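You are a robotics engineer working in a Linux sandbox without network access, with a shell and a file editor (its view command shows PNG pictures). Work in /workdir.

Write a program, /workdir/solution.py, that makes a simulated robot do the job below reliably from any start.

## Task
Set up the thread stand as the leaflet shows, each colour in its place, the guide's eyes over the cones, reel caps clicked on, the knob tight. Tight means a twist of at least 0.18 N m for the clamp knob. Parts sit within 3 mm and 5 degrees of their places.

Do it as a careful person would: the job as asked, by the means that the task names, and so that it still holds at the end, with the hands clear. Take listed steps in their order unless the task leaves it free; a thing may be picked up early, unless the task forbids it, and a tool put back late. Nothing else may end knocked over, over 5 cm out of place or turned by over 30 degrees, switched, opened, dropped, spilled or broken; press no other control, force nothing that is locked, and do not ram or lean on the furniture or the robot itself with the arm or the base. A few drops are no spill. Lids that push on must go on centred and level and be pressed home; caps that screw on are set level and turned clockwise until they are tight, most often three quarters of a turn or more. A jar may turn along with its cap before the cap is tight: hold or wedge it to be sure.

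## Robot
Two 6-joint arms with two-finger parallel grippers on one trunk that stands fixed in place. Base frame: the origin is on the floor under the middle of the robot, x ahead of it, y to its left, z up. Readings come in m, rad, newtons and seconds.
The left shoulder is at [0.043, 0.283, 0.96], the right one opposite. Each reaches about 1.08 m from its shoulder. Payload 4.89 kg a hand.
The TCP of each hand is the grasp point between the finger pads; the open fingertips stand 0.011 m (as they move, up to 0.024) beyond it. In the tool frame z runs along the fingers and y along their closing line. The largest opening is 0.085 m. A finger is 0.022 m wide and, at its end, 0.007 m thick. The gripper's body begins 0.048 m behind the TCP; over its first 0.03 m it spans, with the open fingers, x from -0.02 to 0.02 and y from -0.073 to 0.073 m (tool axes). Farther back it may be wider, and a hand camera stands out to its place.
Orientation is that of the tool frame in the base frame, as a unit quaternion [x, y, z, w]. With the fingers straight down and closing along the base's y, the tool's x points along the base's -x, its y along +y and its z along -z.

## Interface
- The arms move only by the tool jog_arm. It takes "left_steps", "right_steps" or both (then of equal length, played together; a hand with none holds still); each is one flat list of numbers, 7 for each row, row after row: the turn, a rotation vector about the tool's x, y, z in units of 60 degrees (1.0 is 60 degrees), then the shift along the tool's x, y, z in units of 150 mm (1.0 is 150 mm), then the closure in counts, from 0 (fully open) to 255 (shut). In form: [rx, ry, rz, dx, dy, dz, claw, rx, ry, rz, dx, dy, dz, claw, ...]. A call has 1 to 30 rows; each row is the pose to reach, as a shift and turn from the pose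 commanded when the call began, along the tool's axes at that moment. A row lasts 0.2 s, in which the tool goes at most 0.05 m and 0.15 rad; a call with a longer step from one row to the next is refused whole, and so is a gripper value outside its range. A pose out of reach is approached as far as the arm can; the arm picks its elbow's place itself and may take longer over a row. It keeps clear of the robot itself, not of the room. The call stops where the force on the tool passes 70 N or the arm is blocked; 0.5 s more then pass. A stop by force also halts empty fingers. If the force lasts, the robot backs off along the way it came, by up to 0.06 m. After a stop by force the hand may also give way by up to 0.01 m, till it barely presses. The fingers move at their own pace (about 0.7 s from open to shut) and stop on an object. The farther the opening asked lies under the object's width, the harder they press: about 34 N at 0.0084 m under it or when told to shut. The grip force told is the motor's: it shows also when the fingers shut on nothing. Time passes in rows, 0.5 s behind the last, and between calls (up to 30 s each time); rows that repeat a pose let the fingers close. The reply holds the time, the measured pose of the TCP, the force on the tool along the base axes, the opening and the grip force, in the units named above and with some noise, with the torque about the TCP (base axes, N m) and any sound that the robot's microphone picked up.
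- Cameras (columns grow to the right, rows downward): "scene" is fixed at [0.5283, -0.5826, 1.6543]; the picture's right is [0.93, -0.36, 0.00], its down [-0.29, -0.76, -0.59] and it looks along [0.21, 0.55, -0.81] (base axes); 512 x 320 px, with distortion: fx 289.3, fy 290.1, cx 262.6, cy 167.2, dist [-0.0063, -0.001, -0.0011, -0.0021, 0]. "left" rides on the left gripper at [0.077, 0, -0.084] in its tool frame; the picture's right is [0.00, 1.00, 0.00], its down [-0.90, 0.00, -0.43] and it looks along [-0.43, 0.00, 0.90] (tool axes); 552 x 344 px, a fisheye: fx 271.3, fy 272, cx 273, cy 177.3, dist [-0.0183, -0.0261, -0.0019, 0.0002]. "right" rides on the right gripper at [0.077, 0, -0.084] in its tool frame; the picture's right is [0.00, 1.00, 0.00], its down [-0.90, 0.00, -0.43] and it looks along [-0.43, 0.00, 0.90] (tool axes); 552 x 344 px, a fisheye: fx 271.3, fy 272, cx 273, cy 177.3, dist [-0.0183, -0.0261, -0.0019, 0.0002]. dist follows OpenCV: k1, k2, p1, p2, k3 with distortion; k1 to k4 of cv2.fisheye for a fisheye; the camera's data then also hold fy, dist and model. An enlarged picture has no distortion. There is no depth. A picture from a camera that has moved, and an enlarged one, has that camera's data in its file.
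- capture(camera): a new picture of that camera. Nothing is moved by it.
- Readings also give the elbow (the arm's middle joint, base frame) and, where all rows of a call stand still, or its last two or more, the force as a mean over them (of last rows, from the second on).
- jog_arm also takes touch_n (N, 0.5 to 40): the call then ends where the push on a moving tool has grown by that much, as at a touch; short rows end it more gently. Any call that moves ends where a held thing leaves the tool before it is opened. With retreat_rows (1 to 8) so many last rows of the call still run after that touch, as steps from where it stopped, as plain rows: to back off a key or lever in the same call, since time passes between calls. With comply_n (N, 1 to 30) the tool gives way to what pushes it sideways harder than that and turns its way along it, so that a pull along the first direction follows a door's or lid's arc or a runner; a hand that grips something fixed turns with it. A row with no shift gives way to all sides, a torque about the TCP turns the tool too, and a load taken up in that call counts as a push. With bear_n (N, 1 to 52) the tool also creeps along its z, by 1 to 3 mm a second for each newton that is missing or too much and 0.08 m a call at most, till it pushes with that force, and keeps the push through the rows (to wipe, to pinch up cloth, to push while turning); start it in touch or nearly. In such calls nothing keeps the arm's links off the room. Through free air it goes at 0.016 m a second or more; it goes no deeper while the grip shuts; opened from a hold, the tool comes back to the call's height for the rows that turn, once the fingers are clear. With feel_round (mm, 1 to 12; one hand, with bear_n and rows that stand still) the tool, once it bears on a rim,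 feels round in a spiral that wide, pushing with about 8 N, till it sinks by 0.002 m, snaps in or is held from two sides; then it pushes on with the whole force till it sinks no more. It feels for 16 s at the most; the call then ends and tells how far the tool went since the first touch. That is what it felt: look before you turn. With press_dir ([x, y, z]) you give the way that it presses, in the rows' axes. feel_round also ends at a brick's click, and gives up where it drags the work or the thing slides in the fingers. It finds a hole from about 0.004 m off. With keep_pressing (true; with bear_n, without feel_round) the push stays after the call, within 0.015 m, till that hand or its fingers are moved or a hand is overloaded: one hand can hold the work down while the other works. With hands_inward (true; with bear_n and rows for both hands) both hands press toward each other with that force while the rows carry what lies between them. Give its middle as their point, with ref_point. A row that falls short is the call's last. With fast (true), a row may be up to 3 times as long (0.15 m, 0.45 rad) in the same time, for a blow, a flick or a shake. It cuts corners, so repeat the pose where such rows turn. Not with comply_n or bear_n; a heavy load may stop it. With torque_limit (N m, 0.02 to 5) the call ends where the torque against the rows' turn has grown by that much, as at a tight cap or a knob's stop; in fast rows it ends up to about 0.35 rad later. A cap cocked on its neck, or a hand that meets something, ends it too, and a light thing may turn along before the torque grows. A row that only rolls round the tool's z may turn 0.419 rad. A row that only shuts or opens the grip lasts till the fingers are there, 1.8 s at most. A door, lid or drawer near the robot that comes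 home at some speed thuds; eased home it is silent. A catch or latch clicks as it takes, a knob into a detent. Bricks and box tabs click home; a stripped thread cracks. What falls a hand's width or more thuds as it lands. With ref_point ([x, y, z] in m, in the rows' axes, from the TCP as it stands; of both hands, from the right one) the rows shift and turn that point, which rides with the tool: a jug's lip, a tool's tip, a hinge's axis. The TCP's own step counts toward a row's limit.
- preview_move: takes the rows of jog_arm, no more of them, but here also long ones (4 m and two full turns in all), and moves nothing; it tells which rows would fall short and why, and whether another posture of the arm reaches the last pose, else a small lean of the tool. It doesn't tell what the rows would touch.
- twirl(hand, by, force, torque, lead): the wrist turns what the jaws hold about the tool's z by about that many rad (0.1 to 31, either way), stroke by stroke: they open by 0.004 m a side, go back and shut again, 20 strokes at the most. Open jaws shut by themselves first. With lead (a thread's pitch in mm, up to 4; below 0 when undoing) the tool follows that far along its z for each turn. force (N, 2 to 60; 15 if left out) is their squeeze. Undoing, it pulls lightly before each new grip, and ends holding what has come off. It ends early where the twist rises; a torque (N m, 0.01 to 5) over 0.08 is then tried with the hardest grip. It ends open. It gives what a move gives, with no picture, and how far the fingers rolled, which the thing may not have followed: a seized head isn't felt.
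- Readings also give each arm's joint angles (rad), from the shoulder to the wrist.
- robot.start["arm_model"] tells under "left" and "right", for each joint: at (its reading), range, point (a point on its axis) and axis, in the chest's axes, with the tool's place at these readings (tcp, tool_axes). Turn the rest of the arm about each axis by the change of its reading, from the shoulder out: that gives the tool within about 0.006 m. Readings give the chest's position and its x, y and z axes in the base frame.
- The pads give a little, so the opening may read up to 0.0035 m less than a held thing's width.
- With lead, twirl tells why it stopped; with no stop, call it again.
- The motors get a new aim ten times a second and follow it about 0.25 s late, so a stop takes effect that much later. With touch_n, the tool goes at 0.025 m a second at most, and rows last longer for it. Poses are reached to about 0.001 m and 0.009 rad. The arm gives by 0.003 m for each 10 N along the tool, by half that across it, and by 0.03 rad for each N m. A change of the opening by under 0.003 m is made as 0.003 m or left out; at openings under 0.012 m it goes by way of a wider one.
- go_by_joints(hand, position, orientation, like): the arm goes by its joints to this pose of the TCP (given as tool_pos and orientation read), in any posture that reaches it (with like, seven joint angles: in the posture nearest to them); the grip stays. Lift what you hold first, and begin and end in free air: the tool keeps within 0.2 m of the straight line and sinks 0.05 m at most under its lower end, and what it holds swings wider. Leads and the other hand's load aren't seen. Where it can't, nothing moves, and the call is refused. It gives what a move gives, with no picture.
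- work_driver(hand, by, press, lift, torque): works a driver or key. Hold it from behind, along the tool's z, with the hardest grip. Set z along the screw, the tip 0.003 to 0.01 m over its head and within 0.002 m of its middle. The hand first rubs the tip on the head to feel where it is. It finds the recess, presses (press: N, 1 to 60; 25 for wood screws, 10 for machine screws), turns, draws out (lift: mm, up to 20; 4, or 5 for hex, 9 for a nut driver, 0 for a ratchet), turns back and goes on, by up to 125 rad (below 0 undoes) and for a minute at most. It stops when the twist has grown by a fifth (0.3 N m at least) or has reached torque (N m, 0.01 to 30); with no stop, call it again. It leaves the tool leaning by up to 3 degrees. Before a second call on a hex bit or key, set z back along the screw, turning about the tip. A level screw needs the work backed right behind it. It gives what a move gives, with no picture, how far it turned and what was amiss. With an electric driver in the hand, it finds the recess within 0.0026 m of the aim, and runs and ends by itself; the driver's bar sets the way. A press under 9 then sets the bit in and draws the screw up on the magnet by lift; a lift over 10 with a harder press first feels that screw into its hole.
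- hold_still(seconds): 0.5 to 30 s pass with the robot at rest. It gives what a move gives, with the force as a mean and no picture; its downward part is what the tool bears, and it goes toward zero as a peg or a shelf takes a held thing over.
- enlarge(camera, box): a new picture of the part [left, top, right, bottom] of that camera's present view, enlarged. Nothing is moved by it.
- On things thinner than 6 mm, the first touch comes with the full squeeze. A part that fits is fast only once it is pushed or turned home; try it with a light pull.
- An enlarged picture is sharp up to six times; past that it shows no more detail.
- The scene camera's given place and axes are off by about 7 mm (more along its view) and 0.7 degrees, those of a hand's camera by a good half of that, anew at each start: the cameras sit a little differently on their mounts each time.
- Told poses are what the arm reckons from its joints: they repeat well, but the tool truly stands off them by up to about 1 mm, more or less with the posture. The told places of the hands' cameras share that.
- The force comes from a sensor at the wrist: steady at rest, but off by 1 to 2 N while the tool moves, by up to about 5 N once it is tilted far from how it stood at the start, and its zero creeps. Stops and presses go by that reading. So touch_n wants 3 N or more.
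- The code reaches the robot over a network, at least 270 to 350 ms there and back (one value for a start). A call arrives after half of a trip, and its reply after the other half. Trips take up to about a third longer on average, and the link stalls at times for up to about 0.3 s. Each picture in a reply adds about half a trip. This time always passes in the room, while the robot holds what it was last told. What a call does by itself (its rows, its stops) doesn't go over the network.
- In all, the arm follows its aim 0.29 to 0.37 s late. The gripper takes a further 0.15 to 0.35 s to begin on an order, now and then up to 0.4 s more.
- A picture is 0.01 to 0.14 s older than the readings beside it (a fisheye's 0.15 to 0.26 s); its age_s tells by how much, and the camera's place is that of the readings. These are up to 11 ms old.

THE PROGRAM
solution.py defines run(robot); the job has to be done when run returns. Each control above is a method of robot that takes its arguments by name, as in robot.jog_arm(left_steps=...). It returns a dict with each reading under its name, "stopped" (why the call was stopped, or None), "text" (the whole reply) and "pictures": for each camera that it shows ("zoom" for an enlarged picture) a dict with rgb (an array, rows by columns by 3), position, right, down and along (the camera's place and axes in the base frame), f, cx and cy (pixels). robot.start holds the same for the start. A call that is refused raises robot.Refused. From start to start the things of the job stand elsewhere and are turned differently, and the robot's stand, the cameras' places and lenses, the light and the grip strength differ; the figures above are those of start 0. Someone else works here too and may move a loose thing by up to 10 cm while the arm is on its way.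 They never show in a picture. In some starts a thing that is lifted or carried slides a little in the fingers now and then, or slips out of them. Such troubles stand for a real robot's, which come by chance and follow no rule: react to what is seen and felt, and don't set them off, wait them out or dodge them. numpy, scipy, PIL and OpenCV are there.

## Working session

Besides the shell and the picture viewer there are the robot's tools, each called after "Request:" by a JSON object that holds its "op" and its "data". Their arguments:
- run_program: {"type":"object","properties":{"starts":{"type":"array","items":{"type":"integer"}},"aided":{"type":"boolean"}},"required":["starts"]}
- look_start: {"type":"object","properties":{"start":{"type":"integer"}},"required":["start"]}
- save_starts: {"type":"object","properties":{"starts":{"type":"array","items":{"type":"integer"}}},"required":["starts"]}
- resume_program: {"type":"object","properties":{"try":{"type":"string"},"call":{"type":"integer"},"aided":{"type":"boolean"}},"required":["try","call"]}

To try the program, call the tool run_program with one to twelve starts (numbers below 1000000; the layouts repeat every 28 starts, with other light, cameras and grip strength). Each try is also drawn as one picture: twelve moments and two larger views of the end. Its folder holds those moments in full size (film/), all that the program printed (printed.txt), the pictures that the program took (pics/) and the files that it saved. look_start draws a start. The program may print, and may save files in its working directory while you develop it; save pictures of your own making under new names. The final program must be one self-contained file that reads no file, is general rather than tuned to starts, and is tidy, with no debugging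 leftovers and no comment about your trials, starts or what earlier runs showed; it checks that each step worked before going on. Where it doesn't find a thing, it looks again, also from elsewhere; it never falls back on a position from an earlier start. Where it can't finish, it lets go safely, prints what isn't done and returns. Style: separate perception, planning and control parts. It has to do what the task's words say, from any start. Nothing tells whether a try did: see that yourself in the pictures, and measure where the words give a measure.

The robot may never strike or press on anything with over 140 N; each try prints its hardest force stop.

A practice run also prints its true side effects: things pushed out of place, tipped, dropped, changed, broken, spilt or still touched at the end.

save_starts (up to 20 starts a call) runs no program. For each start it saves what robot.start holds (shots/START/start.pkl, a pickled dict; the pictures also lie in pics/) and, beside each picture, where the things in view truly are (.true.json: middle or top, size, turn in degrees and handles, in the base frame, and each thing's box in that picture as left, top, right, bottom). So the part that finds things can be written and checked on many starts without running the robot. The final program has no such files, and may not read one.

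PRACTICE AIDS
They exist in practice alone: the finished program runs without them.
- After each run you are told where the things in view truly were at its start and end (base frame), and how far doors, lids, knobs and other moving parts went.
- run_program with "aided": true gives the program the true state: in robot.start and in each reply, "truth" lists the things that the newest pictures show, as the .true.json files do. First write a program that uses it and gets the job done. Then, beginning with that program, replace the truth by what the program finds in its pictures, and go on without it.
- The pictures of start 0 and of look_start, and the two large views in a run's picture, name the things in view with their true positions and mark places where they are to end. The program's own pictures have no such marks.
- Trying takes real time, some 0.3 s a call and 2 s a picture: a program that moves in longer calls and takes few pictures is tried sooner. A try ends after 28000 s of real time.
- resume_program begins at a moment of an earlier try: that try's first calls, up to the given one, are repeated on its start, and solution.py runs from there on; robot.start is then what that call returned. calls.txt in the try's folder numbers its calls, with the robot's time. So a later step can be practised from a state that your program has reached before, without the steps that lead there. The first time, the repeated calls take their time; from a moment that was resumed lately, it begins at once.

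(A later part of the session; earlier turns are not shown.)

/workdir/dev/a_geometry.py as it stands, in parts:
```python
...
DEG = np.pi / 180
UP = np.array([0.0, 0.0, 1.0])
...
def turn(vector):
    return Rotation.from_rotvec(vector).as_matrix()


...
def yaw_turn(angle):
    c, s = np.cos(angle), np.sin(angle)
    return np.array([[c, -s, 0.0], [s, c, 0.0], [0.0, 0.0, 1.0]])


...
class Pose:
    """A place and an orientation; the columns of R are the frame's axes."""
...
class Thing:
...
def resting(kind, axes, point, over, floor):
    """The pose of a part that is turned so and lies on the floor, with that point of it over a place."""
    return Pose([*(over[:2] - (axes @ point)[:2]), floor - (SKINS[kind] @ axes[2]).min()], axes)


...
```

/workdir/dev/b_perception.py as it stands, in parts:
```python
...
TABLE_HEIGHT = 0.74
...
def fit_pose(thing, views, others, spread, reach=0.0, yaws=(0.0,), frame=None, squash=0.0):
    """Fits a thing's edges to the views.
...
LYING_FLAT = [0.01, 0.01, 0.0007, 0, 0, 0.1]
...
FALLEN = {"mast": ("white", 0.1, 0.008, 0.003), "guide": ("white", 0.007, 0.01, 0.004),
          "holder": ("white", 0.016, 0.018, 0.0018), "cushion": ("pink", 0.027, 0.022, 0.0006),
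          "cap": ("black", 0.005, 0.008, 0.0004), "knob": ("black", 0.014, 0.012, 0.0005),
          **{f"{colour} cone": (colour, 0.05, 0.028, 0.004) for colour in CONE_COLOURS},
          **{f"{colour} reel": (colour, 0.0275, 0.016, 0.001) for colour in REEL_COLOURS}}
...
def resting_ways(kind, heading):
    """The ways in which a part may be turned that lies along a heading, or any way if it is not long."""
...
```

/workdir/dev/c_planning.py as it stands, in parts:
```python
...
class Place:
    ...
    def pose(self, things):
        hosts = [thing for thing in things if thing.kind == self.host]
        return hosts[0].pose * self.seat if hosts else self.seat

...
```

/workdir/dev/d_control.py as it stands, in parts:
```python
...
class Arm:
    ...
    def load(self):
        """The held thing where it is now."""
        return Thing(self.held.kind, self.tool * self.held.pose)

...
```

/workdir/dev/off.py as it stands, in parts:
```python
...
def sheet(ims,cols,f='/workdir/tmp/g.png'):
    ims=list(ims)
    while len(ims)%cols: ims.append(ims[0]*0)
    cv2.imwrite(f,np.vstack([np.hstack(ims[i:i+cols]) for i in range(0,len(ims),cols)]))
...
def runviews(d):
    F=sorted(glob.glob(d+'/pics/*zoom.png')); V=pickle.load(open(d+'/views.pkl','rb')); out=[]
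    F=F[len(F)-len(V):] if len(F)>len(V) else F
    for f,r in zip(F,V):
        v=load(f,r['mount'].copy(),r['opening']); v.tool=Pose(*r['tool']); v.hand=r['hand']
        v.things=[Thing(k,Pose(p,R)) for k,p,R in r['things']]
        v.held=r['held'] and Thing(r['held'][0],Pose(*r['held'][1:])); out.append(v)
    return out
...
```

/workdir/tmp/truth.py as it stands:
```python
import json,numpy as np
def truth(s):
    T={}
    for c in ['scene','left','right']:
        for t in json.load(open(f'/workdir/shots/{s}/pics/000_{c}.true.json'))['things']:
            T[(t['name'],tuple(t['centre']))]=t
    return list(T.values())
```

```bash
cd /workdir; ls runs/026_start168; cat > tmp/endcheck.py <<'E'
"""paste 'name x y z yaw' rows; checks against places in the base frame"""
import numpy as np, sys, re
W={"holder":[(-.09,.008),(0,.008),(.09,.008)],"red":[(-.09,.008)],"yellow":[(0,.008)],"blue":[(.09,.008)],"green":[(-.1,-.052)],"purple":[(-.045,-.052)],
   "cushion":[(.085,-.05)],"mast":[(0,.058)],"guide":[(0,.0345)],"cap":[(-.1,-.052),(-.045,-.052)],"knob":[(0,.058)]}
N=["holder"]*3+["red","yellow","blue","green","purple","cushion","mast","guide","cap","cap","knob"]
for l in sys.stdin:
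    v=l.split()
    if not v: continue
    s,v=v[0],np.array(v[1:],float); b=v[:2]/1e3; a=np.radians(v[2]); P=v[3:31].reshape(-1,2)/1e3; ym,yg=v[31:33]
    best=None
    for da in np.radians(np.linspace(-.5,.5,11)):
        R=np.array([[np.cos(a+da),-np.sin(a+da)],[np.sin(a+da),np.cos(a+da)]])
        e=[min(np.linalg.norm((p-b)@R-w) for w in W[n]) for n,p in zip(N,P)]
        if best is None or sum(e)<sum(best): best=e
    print(s,"worst %.1f mm (%s)"%(1e3*max(best),N[int(np.argmax(best))]),"mast %+d guide %+d deg"%((ym-v[2]+90)%180-90,(yg-v[2]+180)%360-180))
E
python tmp/endcheck.py <<'E'
168 800 34 -86 815 -56 801 124 808 34 802 124 807 35 814 -56 742 129 745 75 756 -55 858 38 834 36 741 130 745 75 858 38 -85 -86
170 762 14 89 752 -76 756 104 754 14 751 -75 754 14 756 104 812 -88 814 -32 814 97 704 16 728 15 812 -88 813 -33 704 16 -91 88
172 861 -1 -87 874 -91 864 89 869 -1 864 89 870 0 874 -91 803 96 806 40 815 -89 919 2 896 1 806 40 803 95 919 2 -87 -87
174 793 6 -87 796 97 806 -83 800 6 796 97 800 6 805 -83 735 103 738 49 747 -82 851 9 827 8 735 103 738 48 851 9 -87 -87
177 816 -23 91 807 67 810 -113 808 -24 811 -112 808 -23 806 67 871 -122 870 -67 864 63 758 -25 782 -24 870 -67 871 -122 758 -25 93 91
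178 786 -3 -91 792 -93 797 86 794 -4 796 86 794 -3 792 -93 737 97 735 43 733 -87 844 -5 820 -4 736 98 735 43 844 -5 -91 -91
179 853 12 78 827 -74 845 14 863 102 828 -74 846 13 863 102 884 -96 895 -42 919 86 796 24 819 19 895 -42 884 -96 796 24 -101 79
180 791 5 89 786 96 782 -84 783 6 782 -85 783 5 786 95 841 -96 843 -41 844 90 734 7 757 6 842 -41 841 -96 734 7 -91 88
182 804 159 -94 806 68 812 158 819 248 819 248 812 158 806 68 760 262 756 207 748 78 862 155 839 156 756 207 760 262 862 155 -91 -94
185 804 3 -93 817 92 808 -87 813 2 817 92 812 2 808 -88 758 105 755 50 750 -79 862 0 838 1 757 105 755 50 862 0 -93 -93
192 798 -35 -90 807 -126 805 55 806 -35 806 54 806 -34 807 -125 746 64 746 10 748 -120 856 -35 833 -35 746 10 746 65 856 -35 -90 -90
183 872 -32 113 900 -118 829 48 864 -35 901 -117 864 -35 829 48 959 -103 937 -53 884 66 818 -55 840 -46 959 -103 937 -53 818 -55 -65 113
E
grep -h "SAY mast [lr]" runs/02[0-5]_*/log.txt runs/019_*/log.txt | cut -c1-110; cat tmp/crop.py; cat dev/off.py
```

```text
calls.txt
film
film.png
pics
printed.txt
solution.py
168 worst 1.4 mm (green) mast +1 guide +0 deg
170 worst 1.1 mm (purple) mast +0 guide -1 deg
172 worst 1.1 mm (yellow) mast +0 guide +0 deg
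174 worst 1.1 mm (purple) mast +0 guide +0 deg
177 worst 1.4 mm (red) mast +2 guide +0 deg
178 worst 1.4 mm (green) mast +0 guide +0 deg
179 worst 1.0 mm (yellow) mast +1 guide +1 deg
180 worst 1.6 mm (cushion) mast +0 guide -1 deg
182 worst 0.9 mm (holder) mast +3 guide +0 deg
185 worst 1.2 mm (holder) mast +0 guide +0 deg
192 worst 1.4 mm (holder) mast +0 guide +0 deg
183 worst 1.1 mm (red) mast +2 guide +0 deg
SAY mast r20 tries 0 h -0.4>-0.4 | sup 0.94 [-0.1  3.   1.5] tilt 0.4 yaw 0.4
SAY mast r20 tries 1 h -0.3>-0.3 | sup 0.97 [ 0.1 -0.2  0.2] tilt 0.0 yaw -0.1
SAY mast r20 tries 0 h -0.5>-0.5 | sup 0.87 [-0.  -0.1  1.7] tilt 0.5 yaw 0.9
SAY mast r15 tries 0 h 0.6>0.6 | sup 0.89 [-0.2  0.1  1.9] tilt 0.4 yaw 0.2
SAY mast r15 tries 0 h -0.4>-0.4 | sup 0.99 [-0.1  0.  -0.3] tilt 0.1 yaw 0.2
SAY mast r15 tries 0 h -0.2>-0.2 | sup 0.95 [ 0.  -0.1  0.8] tilt 0.2 yaw 0.1
SAY mast r20 tries 0 h -0.6>-0.6 | sup 0.88 [ 0.1 -0.1 -0.5] tilt 0.0 yaw -0.1
SAY mast r20 tries 0 h -0.5>-0.5 | sup 0.88 [-0.1 -0.1  0.2] tilt 0.2 yaw 0.1
SAY mast r15 tries 1 h -0.2>-0.2 | sup 0.90 [-0.3  0.1 -0.3] tilt 0.1 yaw 0.1
SAY mast r0 tries 0 h -0.6>-0.6 | sup 0.77 [-0.1  0.   0.1] tilt 0.2 yaw 0.6
SAY mast r10 tries 0 h -1.0>-1.0 | sup 0.86 [-0.6  0.1  1.4] tilt 0.1 yaw -0.2
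SAY mast r10 tries 1 h 0.0>0.0 | sup 0.86 [0.7 0.1 0.3] tilt 0.2 yaw -0.1
SAY mast r20 tries 0 h -1.0>-1.0 | sup 0.96 [ 0.   0.1 -0.1] tilt 0.1 yaw 1.1
SAY mast r10 tries 1 h -0.5>-0.5 | sup 0.88 [-0.1  0.1 -1.1] tilt 0.2 yaw -0.0
SAY mast r10 tries 1 h -0.1>-0.1 | sup 0.87 [-0.4 -0.2  0. ] tilt 0.2 yaw -0.3
SAY mast r25 tries 0 h -0.6>-0.6 | sup 0.94 [-0.   0.1 -1. ] tilt 0.1 yaw -0.1
SAY mast r25 tries 0 h -0.2>-0.2 | sup 0.96 [-0.3  0.1  0.9] tilt 0.4 yaw 0.6
SAY mast r20 tries 0 h -0.2>-0.2 | sup 0.94 [ 0.3  0.2 -0.7] tilt 0.3 yaw 0.2
SAY mast r0 tries 0 h -0.6>-0.6 | sup 0.80 132 [0.1 0.4 0. ] tilt 0.2 yaw 1.0
SAY mast r20 tries 0 h -0.6>-0.6 | sup 0.82 114 [-0.1  0.3 -0.5] tilt 0.1 yaw 0.2
SAY mast r25 tries 0 h -0.2>-0.2 | sup 0.86 118 [-0.   0.6  0.2] tilt 0.1 yaw -0.1
SAY mast r15 tries 0 h -0.8>-0.8 | sup 0.98 108 [ 0.2  0.1 -0.8] tilt 0.1 yaw -0.0
SAY mast r15 tries 1 h -0.2>-0.2 | sup 0.92 128 [0.3 0.1 0.5] tilt 0.1 yaw -0.8
SAY mast r0 tries 0 h -1.0>-1.0 | sup 0.77 114 [0.1 0.3 0.4] tilt 0.1 yaw 0.2
SAY mast r15 tries 1 h -0.6>-0.6 | sup 0.90 124 [ 0.8  0.1 -0.2] tilt 0.2 yaw -1.2
SAY mast r20 tries 1 h -0.4>-0.4 | sup 0.95 111 [-0.2  0.1 -0.4] tilt 0.2 yaw -0.3
SAY mast r0 tries 0 h -1.2>-1.2 | sup 0.79 113 [ 0.  -0.1 -0.8] tilt 0.3 yaw -0.0
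SAY mast r-45 tries 1 h -1.1>-1.1 | sup 0.52 122 [ 3.7 -0.6  5. ] tilt 0.4 yaw 0.3
SAY mast r20 tries 0 h -0.0>-0.0 | sup 0.94 128 [-0.2  0.2 -0.6] tilt 0.0 yaw 1.4
SAY mast r20 tries 0 h 1.5>1.5 | sup 0.90 130 [ 0.2 -0.3 -1.2] tilt 0.3 yaw 0.2
SAY mast r20 tries 0 h -0.5>-0.5 | sup 0.95 108 [ 0.3  0.3 -0. ] tilt 0.1 yaw 0.3
SAY mast r15 tries 1 h 0.2>0.2 | sup 0.95 110 [-0.5 -0.1  0.9] tilt 0.3 yaw 0.1
SAY mast r15 tries 0 h 0.2>0.2 | sup 0.94 [0.2 0.1 0.7] tilt 0.2 yaw 0.2
SAY mast r10 tries 0 h -0.4>-0.4 | sup 0.90 [-0.2 -0.2  1. ] tilt 0.1 yaw 0.6
SAY mast l15 tries 0 h -0.3>-0.3 | sup 0.89 [ 0.1  0.3 -0.1] tilt 0.2 yaw -0.2
SAY mast r15 tries 0 h -0.6>-0.6 | sup 0.89 [-0.1  0.1  0.9] tilt 0.2 yaw 0.1
SAY mast r10 tries 0 h -0.2>-0.2 | sup 0.87 [ 0.1 -0.1  1.1] tilt 0.4 yaw -0.1
SAY mast r0 tries 0 h -0.7>-0.7 | sup 0.84 [ 0.  -0.3  0.8] tilt 0.1 yaw 0.0
# usage: crop.py rundir:idx[:kind] ...   crops round the held thing (or kind), with the prior (blue) and the fit (green/red)
import sys,os
exec(open('/workdir/dev/off.py').read())
C={}; ims=[]
for a in sys.argv[1:]:
    d,i,*k=a.split(':'); d=glob.glob('/workdir/runs/'+d.replace('_','_start'))[0]
    if d not in C: C[d]=runviews(d)
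    v=C[d][int(i)]
    if k:
        prior=min((t for t in v.things if t.kind.endswith(k[0])),key=lambda t:np.linalg.norm(t.pose.p-v.tool.p)); fit=locate_loose(prior,[v],v.things)
    else:
        prior=Thing(v.held.kind,v.tool*v.held.pose); fit=locate_held(v.held,v,v.things)
    print(a,prior.kind,'%.2f'%fit.support,(1000*(v.tool.local(fit.pose.p)-v.tool.local(prior.pose.p))).round(1))
    c=v.project(prior.middle); h=int(np.linalg.norm(BOUNDS[prior.kind].half)/v.pixel_size(prior.middle)*1.15); S=600/(2*h)
    M=np.array([[S,0,-S*(c[0]-h)],[0,S,-S*(c[1]-h)]])
    im=cv2.warpAffine((v.rgb[:,:,::-1]**0.8*255).astype(np.uint8),M,(600,600),flags=cv2.INTER_CUBIC)
    for t,col in ((prior,(255,200,0)),(Thing(prior.kind,fit.pose),(0,255,0))):
        e=EdgeSet.of_thing(v,t,[o for o in v.things if o is not prior])
        for u in e.projected(t.pose)[0]:
            cv2.circle(im,tuple(np.round((M@np.r_[u,1])*8).astype(int)),12,col,-1,cv2.LINE_AA,3)
    cv2.putText(im,a,(5,20),0,0.6,(255,255,0),2); ims.append(im)
sheet(ims,min(3,len(ims)))
"""offline helpers"""
import sys,glob,json,re,time,pickle
sys.path.insert(0,'/workdir/tmp')
from truth import truth
for f in sorted(glob.glob('/workdir/dev/[a-e]_*.py')): exec(compile(open(f).read(),f,'exec'))
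np.set_printoptions(precision=4,suppress=True,linewidth=170)
CAM_R=np.array([[0,1,0],[-0.9029,0,-0.4299],[-0.4299,0,0.9029]]).T
def load(f,mount=None,opening=0.085):
    j=json.load(open(f[:-4]+'.json')); j['rgb']=cv2.imread(f)[:,:,::-1]
    v=View(j,None,opening,np.zeros(6) if mount is None else mount); v.tool=v.told*Pose(CAMERA_PLACE,CAM_R).inverse(); v.name=f
    return v
NAMES={'thread stand base':'base','cone holder':'holder','red overlock cone':'red cone','yellow overlock cone':'yellow cone','blue overlock cone':'blue cone','green cotton reel':'green reel','purple cotton reel':'purple reel','pin cushion':'cushion','guide mast':'mast','thread guide':'guide','reel cap':'cap','clamp knob':'knob'}
def true_things(s):
    out=[]
    for t in truth(s%28):
        if t['name'] not in NAMES: continue
        k=NAMES[t['name']]; P=Pose([*t['centre'][:2],t['foot_top_z'][0]],yaw_turn(t['yaw']*DEG))
        if k=='guide': P=P*Pose([0,0.0235,0])
        out.append(Thing(k,P))
        if k=='mast': out.append(Thing('block',P.raised(-0.006)))
    return out
def draw(view,things,others=None,scale=2,crop=None):
    im=(view.rgb[:,:,::-1]*255).astype(np.uint8).copy()
    im[view.open_to_view()<0.5,0]=90
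    im=cv2.resize(im,None,fx=scale,fy=scale,interpolation=cv2.INTER_CUBIC)
    for t in things:
        e=EdgeSet.of_thing(view,t,[o for o in (others if others is not None else things) if o is not t])
        if not len(e): continue
        e.match(t.pose,2.5); ok=(e.found>0.5)&(np.abs(e.misfit(t.pose))<1.5)
        for u,o in zip(e.projected(t.pose)[0],ok):
            cv2.circle(im,tuple(np.round(((u+0.5)*scale-0.5)*8).astype(int)),int(5*scale),(0,255,0) if o else (0,0,255),-1,cv2.LINE_AA,3)
    return im
def sheet(ims,cols,f='/workdir/tmp/g.png'):
    ims=list(ims)
    while len(ims)%cols: ims.append(ims[0]*0)
    cv2.imwrite(f,np.vstack([np.hstack(ims[i:i+cols]) for i in range(0,len(ims),cols)]))
def survey_views(d):
    F=sorted(glob.glob(d+'/pics/*zoom.png')); m={h:np.zeros(6) for h in HANDS}
    return [load(f,m['right' if i in(1,3) else 'left']) for i,f in enumerate(F)],m

def calviews(d):
    s=int(d.split('start')[1]); vs,m=survey_views(d); M,p,R=pickle.load(open(f'/workdir/tmp/cal{s}.pkl','rb'))
    for h in HANDS: m[h][:]=M[h]
    return s,vs
def layout(s):
    T=true_things(s); L=pickle.load(open('/workdir/tmp/leaflets.pkl','rb'))
    T.append(Thing('leaflet',Pose(*L[s]) if s in L else Pose([1.04,0.03,0.742],yaw_turn(-np.pi/2)@turn([np.pi/3,0,0]))))
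    return T
def runviews(d):
    F=sorted(glob.glob(d+'/pics/*zoom.png')); V=pickle.load(open(d+'/views.pkl','rb')); out=[]
    F=F[len(F)-len(V):] if len(F)>len(V) else F
    for f,r in zip(F,V):
        v=load(f,r['mount'].copy(),r['opening']); v.tool=Pose(*r['tool']); v.hand=r['hand']
        v.things=[Thing(k,Pose(p,R)) for k,p,R in r['things']]
        v.held=r['held'] and Thing(r['held'][0],Pose(*r['held'][1:])); out.append(v)
    return out
def note(*a): pass
def say(*a): pass
```

```bash
cd /workdir; grep -n "== mast" runs/025_start10/log.txt; awk '/examined mast sup 0.83/{f=1} f{print} /SAY mast r-45/{exit}' runs/025_start10/log.txt | grep -v "^    " | cut -c1-220
```

```text
53:== mast right cost 0.5 Grip(width=0.016, floor=0.148, crossing=0.168, azimuths=(1.5707963267948966, -1.5707963267948966), offset=0.0, cost=0.3, spare=0.016) 0 base
318:== mast right cost 3.3 Grip(width=0.016, floor=0, crossing=0.125, azimuths=None, offset=0.0, cost=0.0, spare=0.016) 0.0 base
SAY    examined mast sup 0.83 86 [ 1.1489 -0.2233  0.7452] tilt 80
SAY    looked round: base 0.92 missing []
== mast right cost 3.3 Grip(width=0.016, floor=0, crossing=0.125, azimuths=None, offset=0.0, cost=0.0, spare=0.016) 0.0 base
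  jog right 7 {}  t 351.4 p [ 1.0173 -0.2309  0.8908] off [0.0613 0.2297 0.385 ] F [0.1 1.4 0.6] M [-0.2   0.13 -0.15] open 0.0315 []
  view 47 t 351.4
refit mast sup 0.64 n 143 shift [-4.  -0.4  1.2] turn [ 0.   0.  -0.1]
strangers 48.0
  jog right 5 {}  t 353.9 p [ 1.0135 -0.2318  0.8207] off [ 0.2385 -0.4675  0.4519] F [0.1 0.3 0.6] M [-0.06  0.1  -0.07] open 0.0315 []
  view 48 t 353.9
refit mast sup 0.49 n 142 shift [-6.7 -0.4  0.8] turn [-0.  0.  0.]
  jog right 2 {}  t 355.8 p [ 1.0067 -0.2315  0.8091] off [0.1439 0.2155 0.0294] F [0.3 0.7 0.7] M [-0.11  0.13 -0.08] open 0.0315 []
  jog right 6 {'touch_n': 4.5}  t 357.9 p [ 1.0068 -0.2314  0.7818] off [0.2439 0.3155 0.1505] F [ 0.3 -0.2  0.7] M [ 0.    0.14 -0.02] open 0.0315 []
  jog right 1 {}  t 359.6 p [ 1.0068 -0.2314  0.7818] off [0.2439 0.3155 0.1505] F [0.5 0.  1.3] M [-0.03  0.11 -0.03] open 0.0161 []
  jog right 6 {}  t 361.8 p [ 1.0065 -0.2315  0.8218] off [-0.0561  0.2155  0.1505] F [-0.1  0.7 -1. ] M [-0.11  0.06 -0.11] open 0.0161 []
  jog right 28 {}  t 368.3 p [ 0.8685 -0.0498  1.011 ] off [ 0.4931 -0.1464  0.3055] F [ 0.6  0.6 -0.4] M [-0.05  0.12 -0.08] open 0.0161 []
  jog right 9 {}  t 371.1 p [ 0.833  -0.0036  0.9528] off [-0.3717  0.5462 -0.2753] F [ 0.6  1.  -0.6] M [-0.13  0.13 -0.13] open 0.0161 []
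  view 49 t 371.1
held mast sup 0.68 n 43 shift [-4.6 -0.2 -6. ] turn [-0.1 -0.  -0. ] in tool [-7.4  0.4  1. ]
track base sup 1.00 n 31 shift [ 2.1 -1.3  0.5] turn [ 0.  0. -0.]
strangers 496.0
  jog right 2 {}  t 373.4 p [ 0.8397 -0.0057  0.9533] off [-0.1842 -0.1913  0.266 ] F [-0.3  1.1 -0.4] M [-0.16  0.08 -0.15] open 0.0161 []
  jog right 24 {'touch_n': 5.0} stopped in row 5 (right hand): the force on the tool changed by as much as was asked; the commanded pose now l t 375.3 p [ 0.84   -0.0057  0.9378] off [ 0.1158 -0.1913 49.1052] F [0.5 0.8 
enter 0 [0. 0. 0.] height 42.1
  jog right 3 {}  t 376.8 p [ 0.8398 -0.006   0.9537] off [-0.0631 -0.4694 -0.1   ] F [ 0.3  1.5 -1.5] M [-0.2   0.03 -0.2 ] open 0.0161 []
  jog right 2 {}  t 378.1 p [ 0.8398 -0.0059  0.9536] off [-0.0536 -0.299  -0.185 ] F [ 0.3  1.1 -1.5] M [-0.16  0.04 -0.17] open 0.0161 []
  view 50 t 378.1
held mast sup 0.69 n 55 shift [25.9 -1.7  1.9] turn [-0.4 -9.3  0. ] in tool [19.6  0.7 17. ]
track base sup 1.00 n 29 shift [-0.3  0.2  0.4] turn [0. 0. 0.]
strangers 672.0
  jog right 3 {}  t 380.6 p [ 0.8382 -0.0051  0.9538] off [-0.2472 -0.3128  0.0427] F [ 0.3  0.8 -0.6] M [-0.11  0.11 -0.1 ] open 0.0161 []
  jog right 21 {'touch_n': 5.0} stopped in row 20 (right hand): the force on the tool changed by as much as was asked; the commanded pose now  t 385.5 p [ 0.8385 -0.0042  0.9099] off [0.0528 0.5872 5.8963] F [0.  0.7 1.1
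enter 1 [0. 0. 0.] height -1.1
  jog right 1 {}  t 387.0 p [ 0.8392 -0.0045  0.9098] off [ 0.7572  0.2928 -0.0994] F [0.3 0.8 0.3] M [-0.11  0.11 -0.09] open 0.0241 ['heard: thud']
  jog right 8 {}  t 389.5 p [ 0.8388 -0.0045  1.0062] off [-0.4     0.     -0.0541] F [ 0.   0.7 -0.1] M [-0.11  0.02 -0.09] open 0.0241 []
  view 51 t 389.5
track base sup 0.90 n 59 shift [-0.  -0.6  0.5] turn [0. 0. 0.]
SAY mast r-45 tries 1 h -1.1>-1.1 | sup 0.52 122 [ 3.7 -0.6  5. ] tilt 0.4 yaw 0.3
```

```bash
cd /workdir; grep -n "view\|examined" runs/025_start5/log.txt | sed -n 10,40p | cut -c1-120; cat > tmp/t50.py <<'E'
exec(open('/workdir/dev/off.py').read())
d=sys.argv[1]; idx=list(map(int,sys.argv[2:]))
V=runviews('/workdir/runs/'+d)
ims=[cv2.resize((V[i].rgb[:,:,::-1]**0.8*255).astype(np.uint8),(600,600)) for i in idx]
for im,i in zip(ims,idx): cv2.putText(im,str(i),(5,20),0,0.6,(255,255,0),2)
sheet(ims,min(3,len(ims)))
E
cat dev/x_exp7.py; grep -h "^SAY .*| sup" runs/02[0-5]_*/log.txt | awk '{k=$2; if($3=="cone"||$3=="reel")k=$3; for(i=1;i<=NF;i++) if($i=="sup") print k,$(i+1)}' | sort | awk '{a[$1]=a[$1]" "$2; n[$1]++} END{for(k in a) print k,n[k],substr(a[k],1,70)}'
```

```text
73:  view 9 t 78.7
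75:  view 10 t 82.5
97:  view 11 t 92.4
104:  view 12 t 105.5
112:  view 13 t 114.1
120:  view 14 t 124.8
126:  view 15 t 139.1
129:  view 16 t 141.6
143:  view 17 t 160.8
145:  view 18 t 164.6
148:  view 19 t 173.6
150:  view 20 t 177.4
153:  view 21 t 186.9
155:  view 22 t 191.5
157:SAY    examined holder sup 0.43 205 [0.7559 0.1739 0.7664] tilt 111
159:  view 23 t 200.2
161:  view 24 t 204.2
163:SAY    examined holder sup 0.20 278 [0.9908 0.6405 0.767 ] tilt 111
182:  view 25 t 212.7
184:  view 26 t 217.7
187:  view 27 t 226.3
189:  view 28 t 231.4
192:  view 29 t 241.7
194:  view 30 t 246.4
196:SAY    examined holder sup 0.56 158 [0.7673 0.1875 0.7442] tilt 2
199:SAY    examined holder sup 0.00 0 [ 1.2845 -0.4056  0.74  ] tilt 0
201:  view 31 t 259.1
203:SAY    examined holder sup 0.26 103 [ 1.1495 -0.595   0.7676] tilt 111
222:  view 32 t 264.4
224:  view 33 t 268.1
227:  view 34 t 275.9


_follow, _take, _survey = Arm.follow, Job.take, Job.survey
DROP = {"kinds": None, "rows": None, "rng": None}
TRUTHS = []
def survey(self):
    places = _survey(self)
    seed = int(1e4 * abs(self.one("base").pose.p[0])) + SEED
    rng = DROP["rng"] = np.random.default_rng(seed)
    DROP["kinds"] = list(rng.choice(KINDS, COUNT, replace=False))
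    say("will drop", [str(k) for k in DROP["kinds"]])
    return places[:7]
def take(self, plan):
    _take(self, plan)
    if plan.part.kind in DROP["kinds"] and not plan.part.toppled:
        DROP["kinds"].remove(plan.part.kind)
        DROP["rows"] = DROP["rng"].uniform(0.25, 0.8)
def follow(self, poses, free=True, **options):
    if self.held and DROP["rows"] is not None and len(poses) > 5:
        share, DROP["rows"] = DROP["rows"], None
        _follow(self, poses[:max(1, int(share * len(poses)))], free)
        say("DROP", self.held.kind, "share %.2f" % share, self.load.pose.p)
        self.set_opening(self.opening + 0.012); _follow(self, [self.aim] * 3, False)
        self.set_opening(0); _follow(self, [self.aim], False)
        r = self.robot.capture(camera="scene"); T = r.get("truth") or []
        if isinstance(T, dict): T = T.get("things", T)
        TRUTHS.append((self.held.kind, len(VIEWS), T)); pickle.dump(TRUTHS, open("truths.pkl", "wb"))
        for t in T:
            if t.get("tilt", 0) > 8: say("   lies:", t["name"], t["centre"], t["tilt"])
        return "the held thing left the tool"
    return _follow(self, poses, free, **options)
Arm.follow, Job.take, Job.survey = follow, take, survey
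KINDS = ["holder", "red cone", "yellow cone", "blue cone"]
COUNT, SEED = 3, 1
Job.tighten = Job.straighten = lambda self, place: None
again 13  0.25 0.43 0.79 0.87 0.88 0.89 0.89 0.89 0.90 0.90 0.92 0.97 0.98
guide 21  0.89 0.93 0.93 0.94 0.94 0.94 0.94 0.95 0.95 0.96 0.96 0.96 0.96 0.96
cap 44  0.67 0.76 0.81 0.82 0.82 0.83 0.83 0.84 0.84 0.84 0.86 0.87 0.87 0.87
reel 46  0.57 0.64 0.81 0.89 0.89 0.94 0.94 0.94 0.94 0.95 0.95 0.95 0.95 0.95
EMPTY 42  0.15 0.16 0.17 0.21 0.21 0.22 0.23 0.25 0.25 0.25 0.25 0.25 0.27 0.28
mast 32  0.52 0.77 0.77 0.79 0.80 0.82 0.86 0.86 0.86 0.87 0.87 0.88 0.88 0.88
knob 21  0.77 0.79 0.79 0.80 0.80 0.81 0.81 0.82 0.82 0.82 0.82 0.83 0.83 0.83
holder 98  0.66 0.73 0.76 0.77 0.77 0.77 0.77 0.77 0.78 0.79 0.80 0.80 0.80 0.81
cone 89  0.93 0.93 0.94 0.94 0.94 0.94 0.95 0.95 0.95 0.95 0.96 0.96 0.96 0.96
FULL 40  0.78 0.78 0.79 0.80 0.80 0.81 0.82 0.84 0.85 0.85 0.86 0.87 0.88 0.89
cushion 22  0.81 0.88 0.88 0.88 0.88 0.88 0.90 0.90 0.90 0.92 0.92 0.92 0.92 0.94
```

```bash
cd /workdir; python tmp/t50.py 025_start5 21 22 29 30; python - <<'E'
import pickle
T=pickle.load(open('/workdir/runs/025_start5/truths.pkl','rb'))
for t in T[1][2]:
    print({k:v for k,v in t.items() if k in('name','centre','tilt','yaw','up','axis')})
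print(T[1][2][0])
E
```

```text
{'name': 'thread stand base', 'centre': [0.804, 0.018, 0.782], 'yaw': -92.0, 'tilt': 0}
{'name': 'cone holder', 'centre': [0.766, 0.182, 0.773], 'yaw': 86.0, 'tilt': 19}
{'name': 'cone holder', 'centre': [0.758, 0.473, 0.765], 'yaw': -175.0, 'tilt': 0}
{'name': 'cone holder', 'centre': [0.953, 0.368, 0.765], 'yaw': -78.0, 'tilt': 0}
{'name': 'red overlock cone', 'centre': [0.806, 0.234, 0.796], 'yaw': 59.0, 'tilt': 0}
{'name': 'yellow overlock cone', 'centre': [0.715, 0.231, 0.796], 'yaw': -80.0, 'tilt': 0}
{'name': 'blue overlock cone', 'centre': [0.954, 0.165, 0.796], 'yaw': -45.0, 'tilt': 0}
{'name': 'green cotton reel', 'centre': [0.971, -0.397, 0.767], 'yaw': 173.0, 'tilt': 0}
{'name': 'purple cotton reel', 'centre': [0.745, -0.46, 0.767], 'yaw': 72.0, 'tilt': 0}
{'name': 'pin cushion', 'centre': [0.799, -0.38, 0.758], 'yaw': 14.0, 'tilt': 0}
{'name': 'guide mast', 'centre': [0.862, 0.016, 0.857], 'yaw': -92.0, 'tilt': 0}
{'name': 'thread guide', 'centre': [0.625, -0.055, 0.747], 'yaw': -89.0, 'tilt': 0}
{'name': 'reel cap', 'centre': [0.888, -0.184, 0.748], 'yaw': 82.0, 'tilt': 0}
{'name': 'reel cap', 'centre': [0.748, -0.234, 0.748], 'yaw': -47.0, 'tilt': 0}
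{'name': 'clamp knob', 'centre': [0.615, -0.483, 0.752], 'yaw': -45.0, 'tilt': 0}
{'name': 'thread stand leaflet', 'centre': [1.142, -0.035, 0.873], 'yaw': -98.0, 'tilt': 0}
{'name': 'thread stand base', 'centre': [0.804, 0.018, 0.782], 'size': [0.28, 0.156, 0.084], 'yaw': -92.0, 'tilt': 0, 'foot_top_z': [0.74, 0.824]}
```

View /workdir/tmp/g.png

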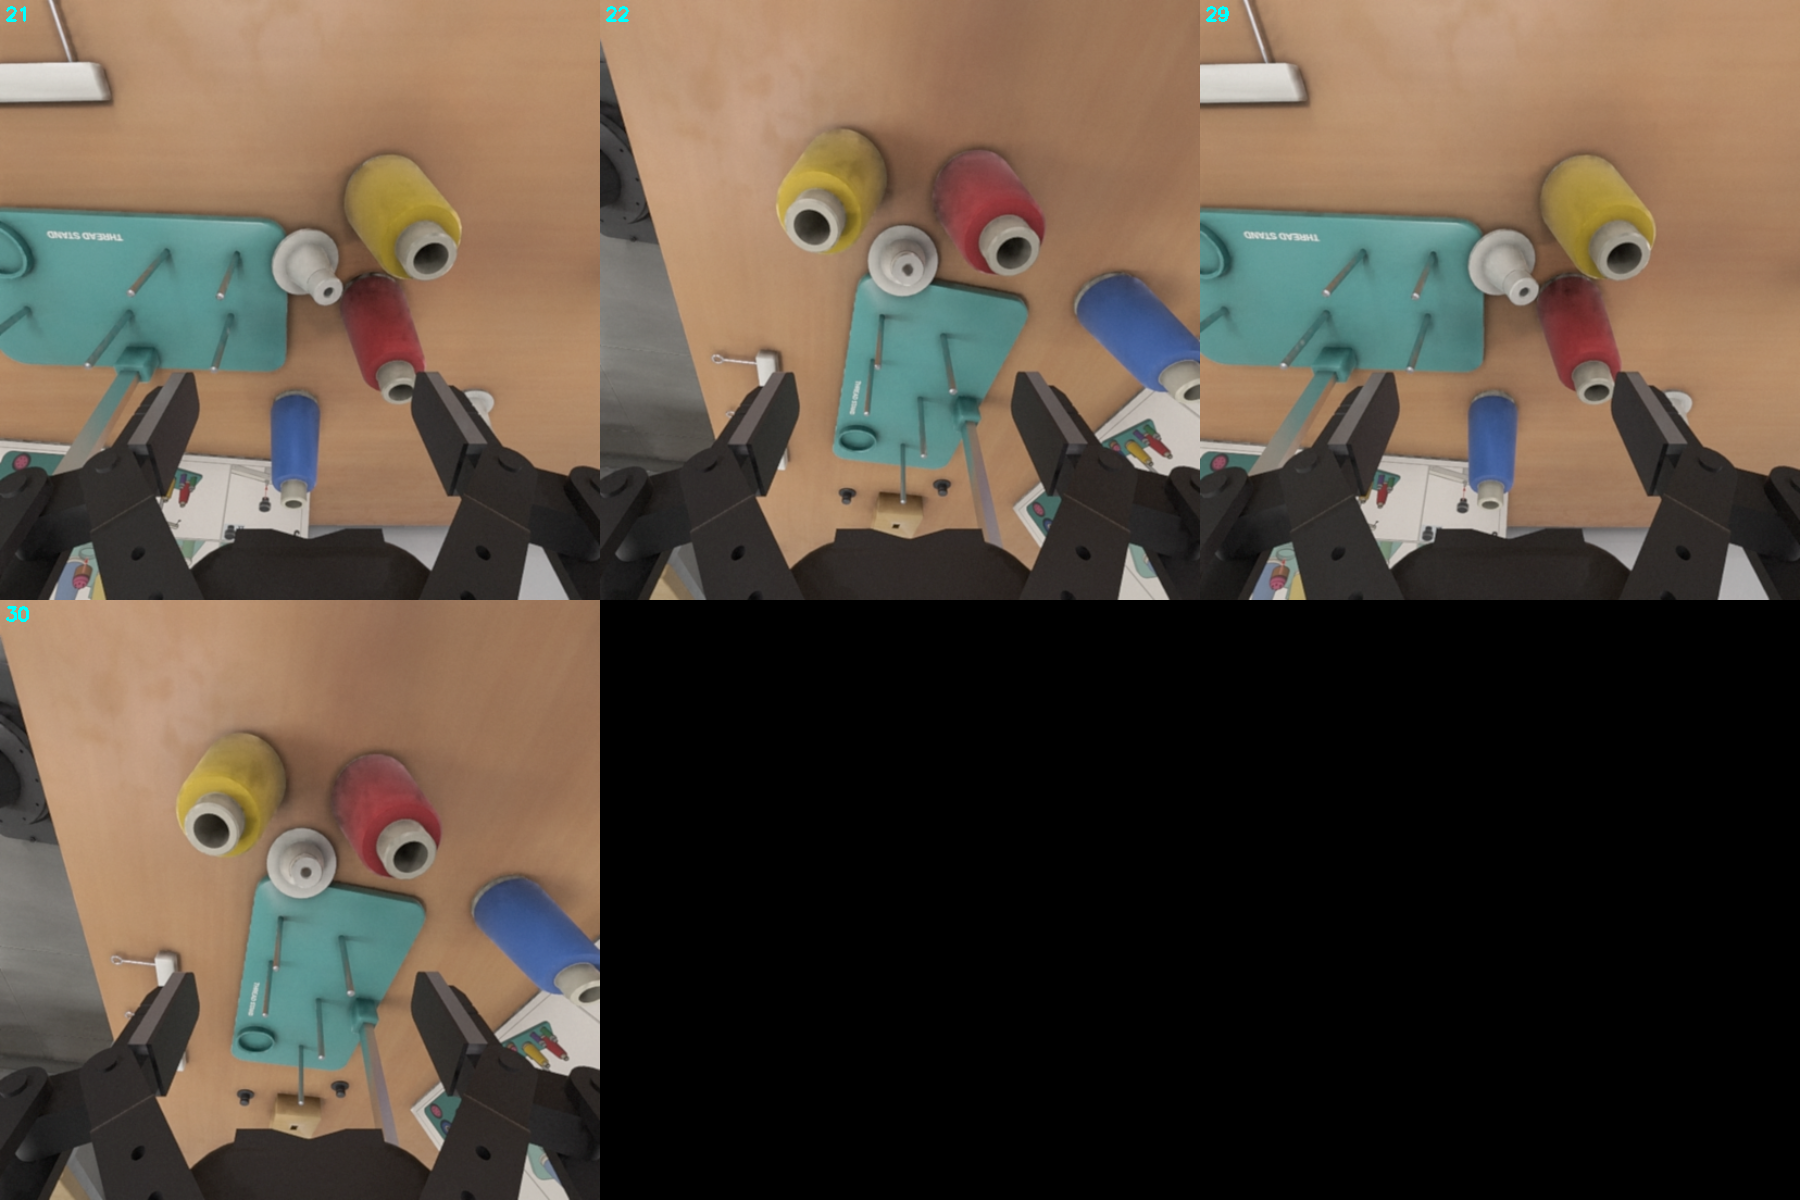

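```bash
cd /workdir; grep -H "left the tool\|slipped" runs/01[2-9]_*/printed.txt runs/02[0-36]_*/printed.txt | grep -v "stopped: the held" | sed 's/runs.//; s/.printed.txt//; s/the commanded.*//; s/the [a-z]* arm was stopped: stopped//' | cut -c1-120; echo; for d in runs/021_* runs/023_*; do grep -H -A3 "SETBACK.*left the tool" $d/log.txt >/dev/null && (echo $d; grep -B1 "SETBACK.*left the tool" $d/log.txt | grep jog | sed 's/.*t \([0-9.]*\) p \(\[[^]]*\]\).*/   t \1 p \2/'; grep "examined" $d/log.txt | cut -c1-100); done
```

```text
015_start32:yellow cone:  in row 4 (left hand): the held thing left the tool; 
015_start32:guide:  in row 6 (left hand): the held thing left the tool; 
019_start80:yellow cone:  in row 6 (left hand): the held thing left the tool; 
019_start80:blue cone:  in row 4 (left hand): the held thing left the tool; 
020_start103:green reel:  in row 10 (right hand): the held thing left the tool; 
021_start125:holder:  in row 4 (left hand): the held thing left the tool; 
021_start125:holder:  in row 5 (left hand): the held thing left the tool; 
021_start130:holder:  in row 7 (left hand): the held thing left the tool; 
021_start130:blue cone:  in row 4 (left hand): the held thing left the tool; 
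021_start130:blue cone:  in row 9 (left hand): the held thing left the tool; 
021_start139:holder:  in row 7 (right hand): the held thing left the tool; 
021_start139:cap:  in row 14 (right hand): the held thing left the tool; 
021_start143:holder:  in row 8 (left hand): the held thing left the tool; 
023_start148:blue cone:  in row 5 (left hand): the held thing left the tool; 
026_start168:blue cone:  in row 5 (left hand): the held thing left the tool; 
026_start172:red cone:  in row 5 (left hand): the held thing left the tool; 
026_start174:blue cone:  in row 5 (left hand): the held thing left the tool; 
026_start183:yellow cone:  in row 13 (left hand): the held thing left the tool; 

runs/021_start125
   t 139.4 p [0.8405 0.2985 0.9098]
   t 198.9 p [0.8457 0.2992 0.9365]
SAY    examined holder sup 0.00 [ 1.1809 -0.5712  0.74  ] tilt 0
SAY    examined holder sup 0.90 [0.8455 0.2993 0.7393] tilt 0
SAY    examined holder sup 0.91 [0.8409 0.3079 0.7392] tilt 0
runs/021_start130
   t 100.0 p [0.6753 0.2578 0.9359]
   t 381.2 p [0.9741 0.0464 0.8843]
   t 430.1 p [0.9465 0.0575 1.1253]
SAY    examined holder sup 0.87 [0.6053 0.2963 0.7399] tilt 0
SAY    examined holder sup 0.90 [0.8923 0.2044 0.7392] tilt 0
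SAY    examined blue cone sup 0.95 [0.9819 0.0424 0.7403] tilt 0
SAY    examined blue cone sup 0.93 [0.9766 0.0232 0.7403] tilt 0
runs/021_start139
   t 266.8 p [0.7742 0.128  0.9942]
   t 757.9 p [ 0.8333 -0.0894  0.904 ]
SAY    examined holder sup 0.90 [0.8924 0.2354 0.7411] tilt 0
SAY    examined holder sup 0.85 [0.9171 0.1129 0.7676] tilt 111
SAY    examined holder sup 0.30 [0.7817 0.226  0.7676] tilt 111
SAY    examined holder sup 0.86 [0.7896 0.2387 0.7685] tilt 111
SAY    examined holder sup 0.92 [0.7138 0.1529 0.7676] tilt 111
SAY    examined holder sup 0.91 [0.8097 0.1123 0.741 ] tilt 0
SAY    examined cap sup 0.00 [ 1.328  -0.58    0.7398] tilt 0
SAY    examined cap sup 0.70 [ 1.0884 -0.0821  0.7535] tilt 117
SAY    examined cap sup 0.00 [ 1.3272 -0.5851  0.7398] tilt 0
SAY    examined cap sup 0.34 [ 0.8718 -0.626   0.7534] tilt 117
SAY    examined cap sup 0.86 [ 1.0207 -0.0102  0.7536] tilt 117
SAY    examined cap sup 0.00 [ 1.3308 -0.5432  0.7398] tilt 0
SAY    examined cap sup 0.64 [1.1532 0.3233 0.7535] tilt 117
SAY    examined cap sup 0.56 [ 1.0972 -0.0805  0.7535] tilt 117
SAY    examined cap sup 0.94 [ 0.8547 -0.1624  0.7532] tilt 117
SAY    examined cap sup 0.96 [0.7151 0.1405 0.7545] tilt 117
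SAY    examined cap sup 0.94 [0.7198 0.142  0.7406] tilt 0
runs/021_start143
   t 166.9 p [0.8882 0.1925 1.0182]
SAY    examined holder sup 0.92 [0.8919 0.1738 0.7401] tilt 0
runs/023_start148
   t 388.1 p [0.8439 0.1758 0.9977]
SAY    examined blue cone sup 0.99 254 [0.846  0.1854 0.7402] tilt 0
```

```bash
cd /workdir; grep -n "view\|examined" runs/025_start10/log.txt | sed -n 8,75p | cut -c1-100 | tr '\n' '|' | sed 's/  */ /g' | cut -c1-2500; cat > tmp/t51.py <<'E'
exec(open('/workdir/dev/off.py').read())
def fit_merit(fit): return fit.support * fit.count ** 0.15
def loosen(kind, fit, views, others):
    for axis in 2 * [*np.eye(3)]:
        thing = Thing(kind, fit.pose)
        frame = Pose(thing.middle, turn(axis * np.pi / 2))
        trial = fit_pose(thing, views, others, [0.005] * 3 + [0.1] * 3, 0.008, np.arange(-4, 5) * 4 * DEG, frame)
        fit = max(fit, trial, key=fit_merit)
    return fit
def trial(d,idx,kind,trace):
    V=runviews('/workdir/runs/'+d); views=[V[i] for i in idx]; others=views[0].things
    t0=time.time(); fits=[]
    for axes in resting_ways(kind, trace.yaw):
        thing = Thing(kind, resting(kind, axes, FALLEN[kind][1] * UP, trace.p, TABLE_HEIGHT))
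        turns = kind == "guide" or 0.1 < thing.pose.tilt < 3
        fits.append(fit_pose(thing, views, others, LYING_FLAT[:5] + [0.1 * turns], 0.016, np.arange(-3, 4) * 3 * DEG if turns else (0.0,), Pose(trace.p)))
    print(d,idx,'t %.1f'%(time.time()-t0))
    for f in fits[:1]+sorted(fits[1:],key=fit_merit)[::-1][:4]:
        t0=time.time(); g=loosen(kind,f,views,others)
        print('  %.2f %d tilt %.0f -> %.2f %d tilt %.0f'%(f.support,f.count,f.pose.tilt/DEG,g.support,g.count,g.pose.tilt/DEG),Thing(kind,g.pose).middle,'t %.1f'%(time.time()-t0))
if __name__=='__main__':
    trial('025_start5',(21,22),'holder',Pose([.77,.18,.758]))
    trial('025_start5',(29,30),'holder',Pose([.76,.17,.758],yaw_turn(1)))
E
python tmp/t51.py
```

```text
69: view 7 t 68.5|71: view 8 t 72.3|74: view 9 t 80.3|76: view 10 t 84.1|79: view 11 t 94.2|81:SAY examined mast sup 0.31 170 [ 1.1985 -0.2353 0.7479] tilt 90|83: view 12 t 98.8|85:SAY examined mast sup 0.67 156 [ 0.9947 -0.6328 0.7483] tilt 90|107: view 13 t 112.4|109: view 14 t 116.2|112: view 15 t 124.2|114: view 16 t 128.0|117: view 17 t 138.2|119:SAY examined mast sup 0.61 156 [ 1.0025 -0.6326 0.749 ] tilt 90|141: view 18 t 152.1|143: view 19 t 156.0|146: view 20 t 163.9|148: view 21 t 167.8|151: view 22 t 177.6|153:SAY examined mast sup 0.62 156 [ 0.9934 -0.6333 0.7476] tilt 90|175: view 23 t 193.4|177: view 24 t 197.2|180: view 25 t 205.2|182: view 26 t 209.0|185: view 27 t 219.0|187:SAY examined mast sup 0.69 156 [ 0.9988 -0.6302 0.757 ] tilt 94|209: view 28 t 237.2|211: view 29 t 241.0|214: view 30 t 248.9|216: view 31 t 252.8|219: view 32 t 262.7|221:SAY examined mast sup 0.44 155 [ 0.9972 -0.6364 0.7446] tilt 90|223: view 33 t 267.1|225:SAY examined mast sup 0.53 157 [ 0.996 -0.2323 0.779 ] tilt 106|244: view 34 t 272.0|246: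 view 35 t 277.1|249: view 36 t 285.7|251: view 37 t 290.7|254:SAY examined mast sup 0.00 0 [ 1.2966 -0.6234 0.748 ] tilt 90|256: view 38 t 302.1|258:SAY examined mast sup 0.33 170 [ 1.2119 -0.2352 0.7479] tilt 90|260: view 39 t 307.4|262: view 40 t 312.1|264:SAY examined mast sup 0.36 302 [ 0.5581 -0.1707 0.745 ] tilt 90|283: view 41 t 317.8|285: view 42 t 321.5|288: view 43 t 329.3|290: view 44 t 332.9|293: view 45 t 342.6|295:SAY examined mast sup 0.56 156 [ 1.0106 -0.6359 0.7481] tilt 91|297: view 46 t 347.0|299:SAY examined mast sup 0.83 86 [ 1.1489 -0.2233 0.7452] tilt 80|320: view 47 t 351.4|324: view 48 t 353.9|332: view 49 t 371.1|341: view 50 t 378.1|350: view 51 t 389.5|357: view 52 t 406.9|360: view 53 t 409.5|367: view 54 t 419.6|376: view 55 t 433.0|381: view 56 t 440.3|384: view 57 t 442.9|392: view 58 t 459.5|399: view 59 t 468.7|401: view 60 t 472.5|404: view 61 t 481.5|406: view 62 t 485.4|
025_start5 (21, 22) t 3.8
  0.46 156 tilt 0 -> 0.91 164 tilt 19 [0.7664 0.182  0.7719] t 0.5
  0.42 260 tilt 111 -> 0.43 257 tilt 111 [0.7628 0.1764 0.7572] t 0.7
  0.42 204 tilt 111 -> 0.43 199 tilt 110 [0.7781 0.1839 0.7551] t 0.7
  0.41 243 tilt 111 -> 0.41 243 tilt 111 [0.7637 0.1744 0.7583] t 0.7
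  0.40 246 tilt 111 -> 0.44 236 tilt 118 [0.7634 0.1753 0.7541] t 0.8
025_start5 (29, 30) t 3.7
  0.38 142 tilt 0 -> 0.46 138 tilt 19 [0.7718 0.1722 0.763 ] t 0.4
  0.41 260 tilt 111 -> 0.41 260 tilt 111 [0.7625 0.1764 0.7577] t 0.7
  0.42 213 tilt 111 -> 0.42 213 tilt 111 [0.7716 0.17   0.7595] t 0.7
  0.39 265 tilt 111 -> 0.40 270 tilt 105 [0.7632 0.1762 0.7497] t 0.7
  0.40 212 tilt 111 -> 0.46 202 tilt 109 [0.7781 0.1843 0.7524] t 0.7
```

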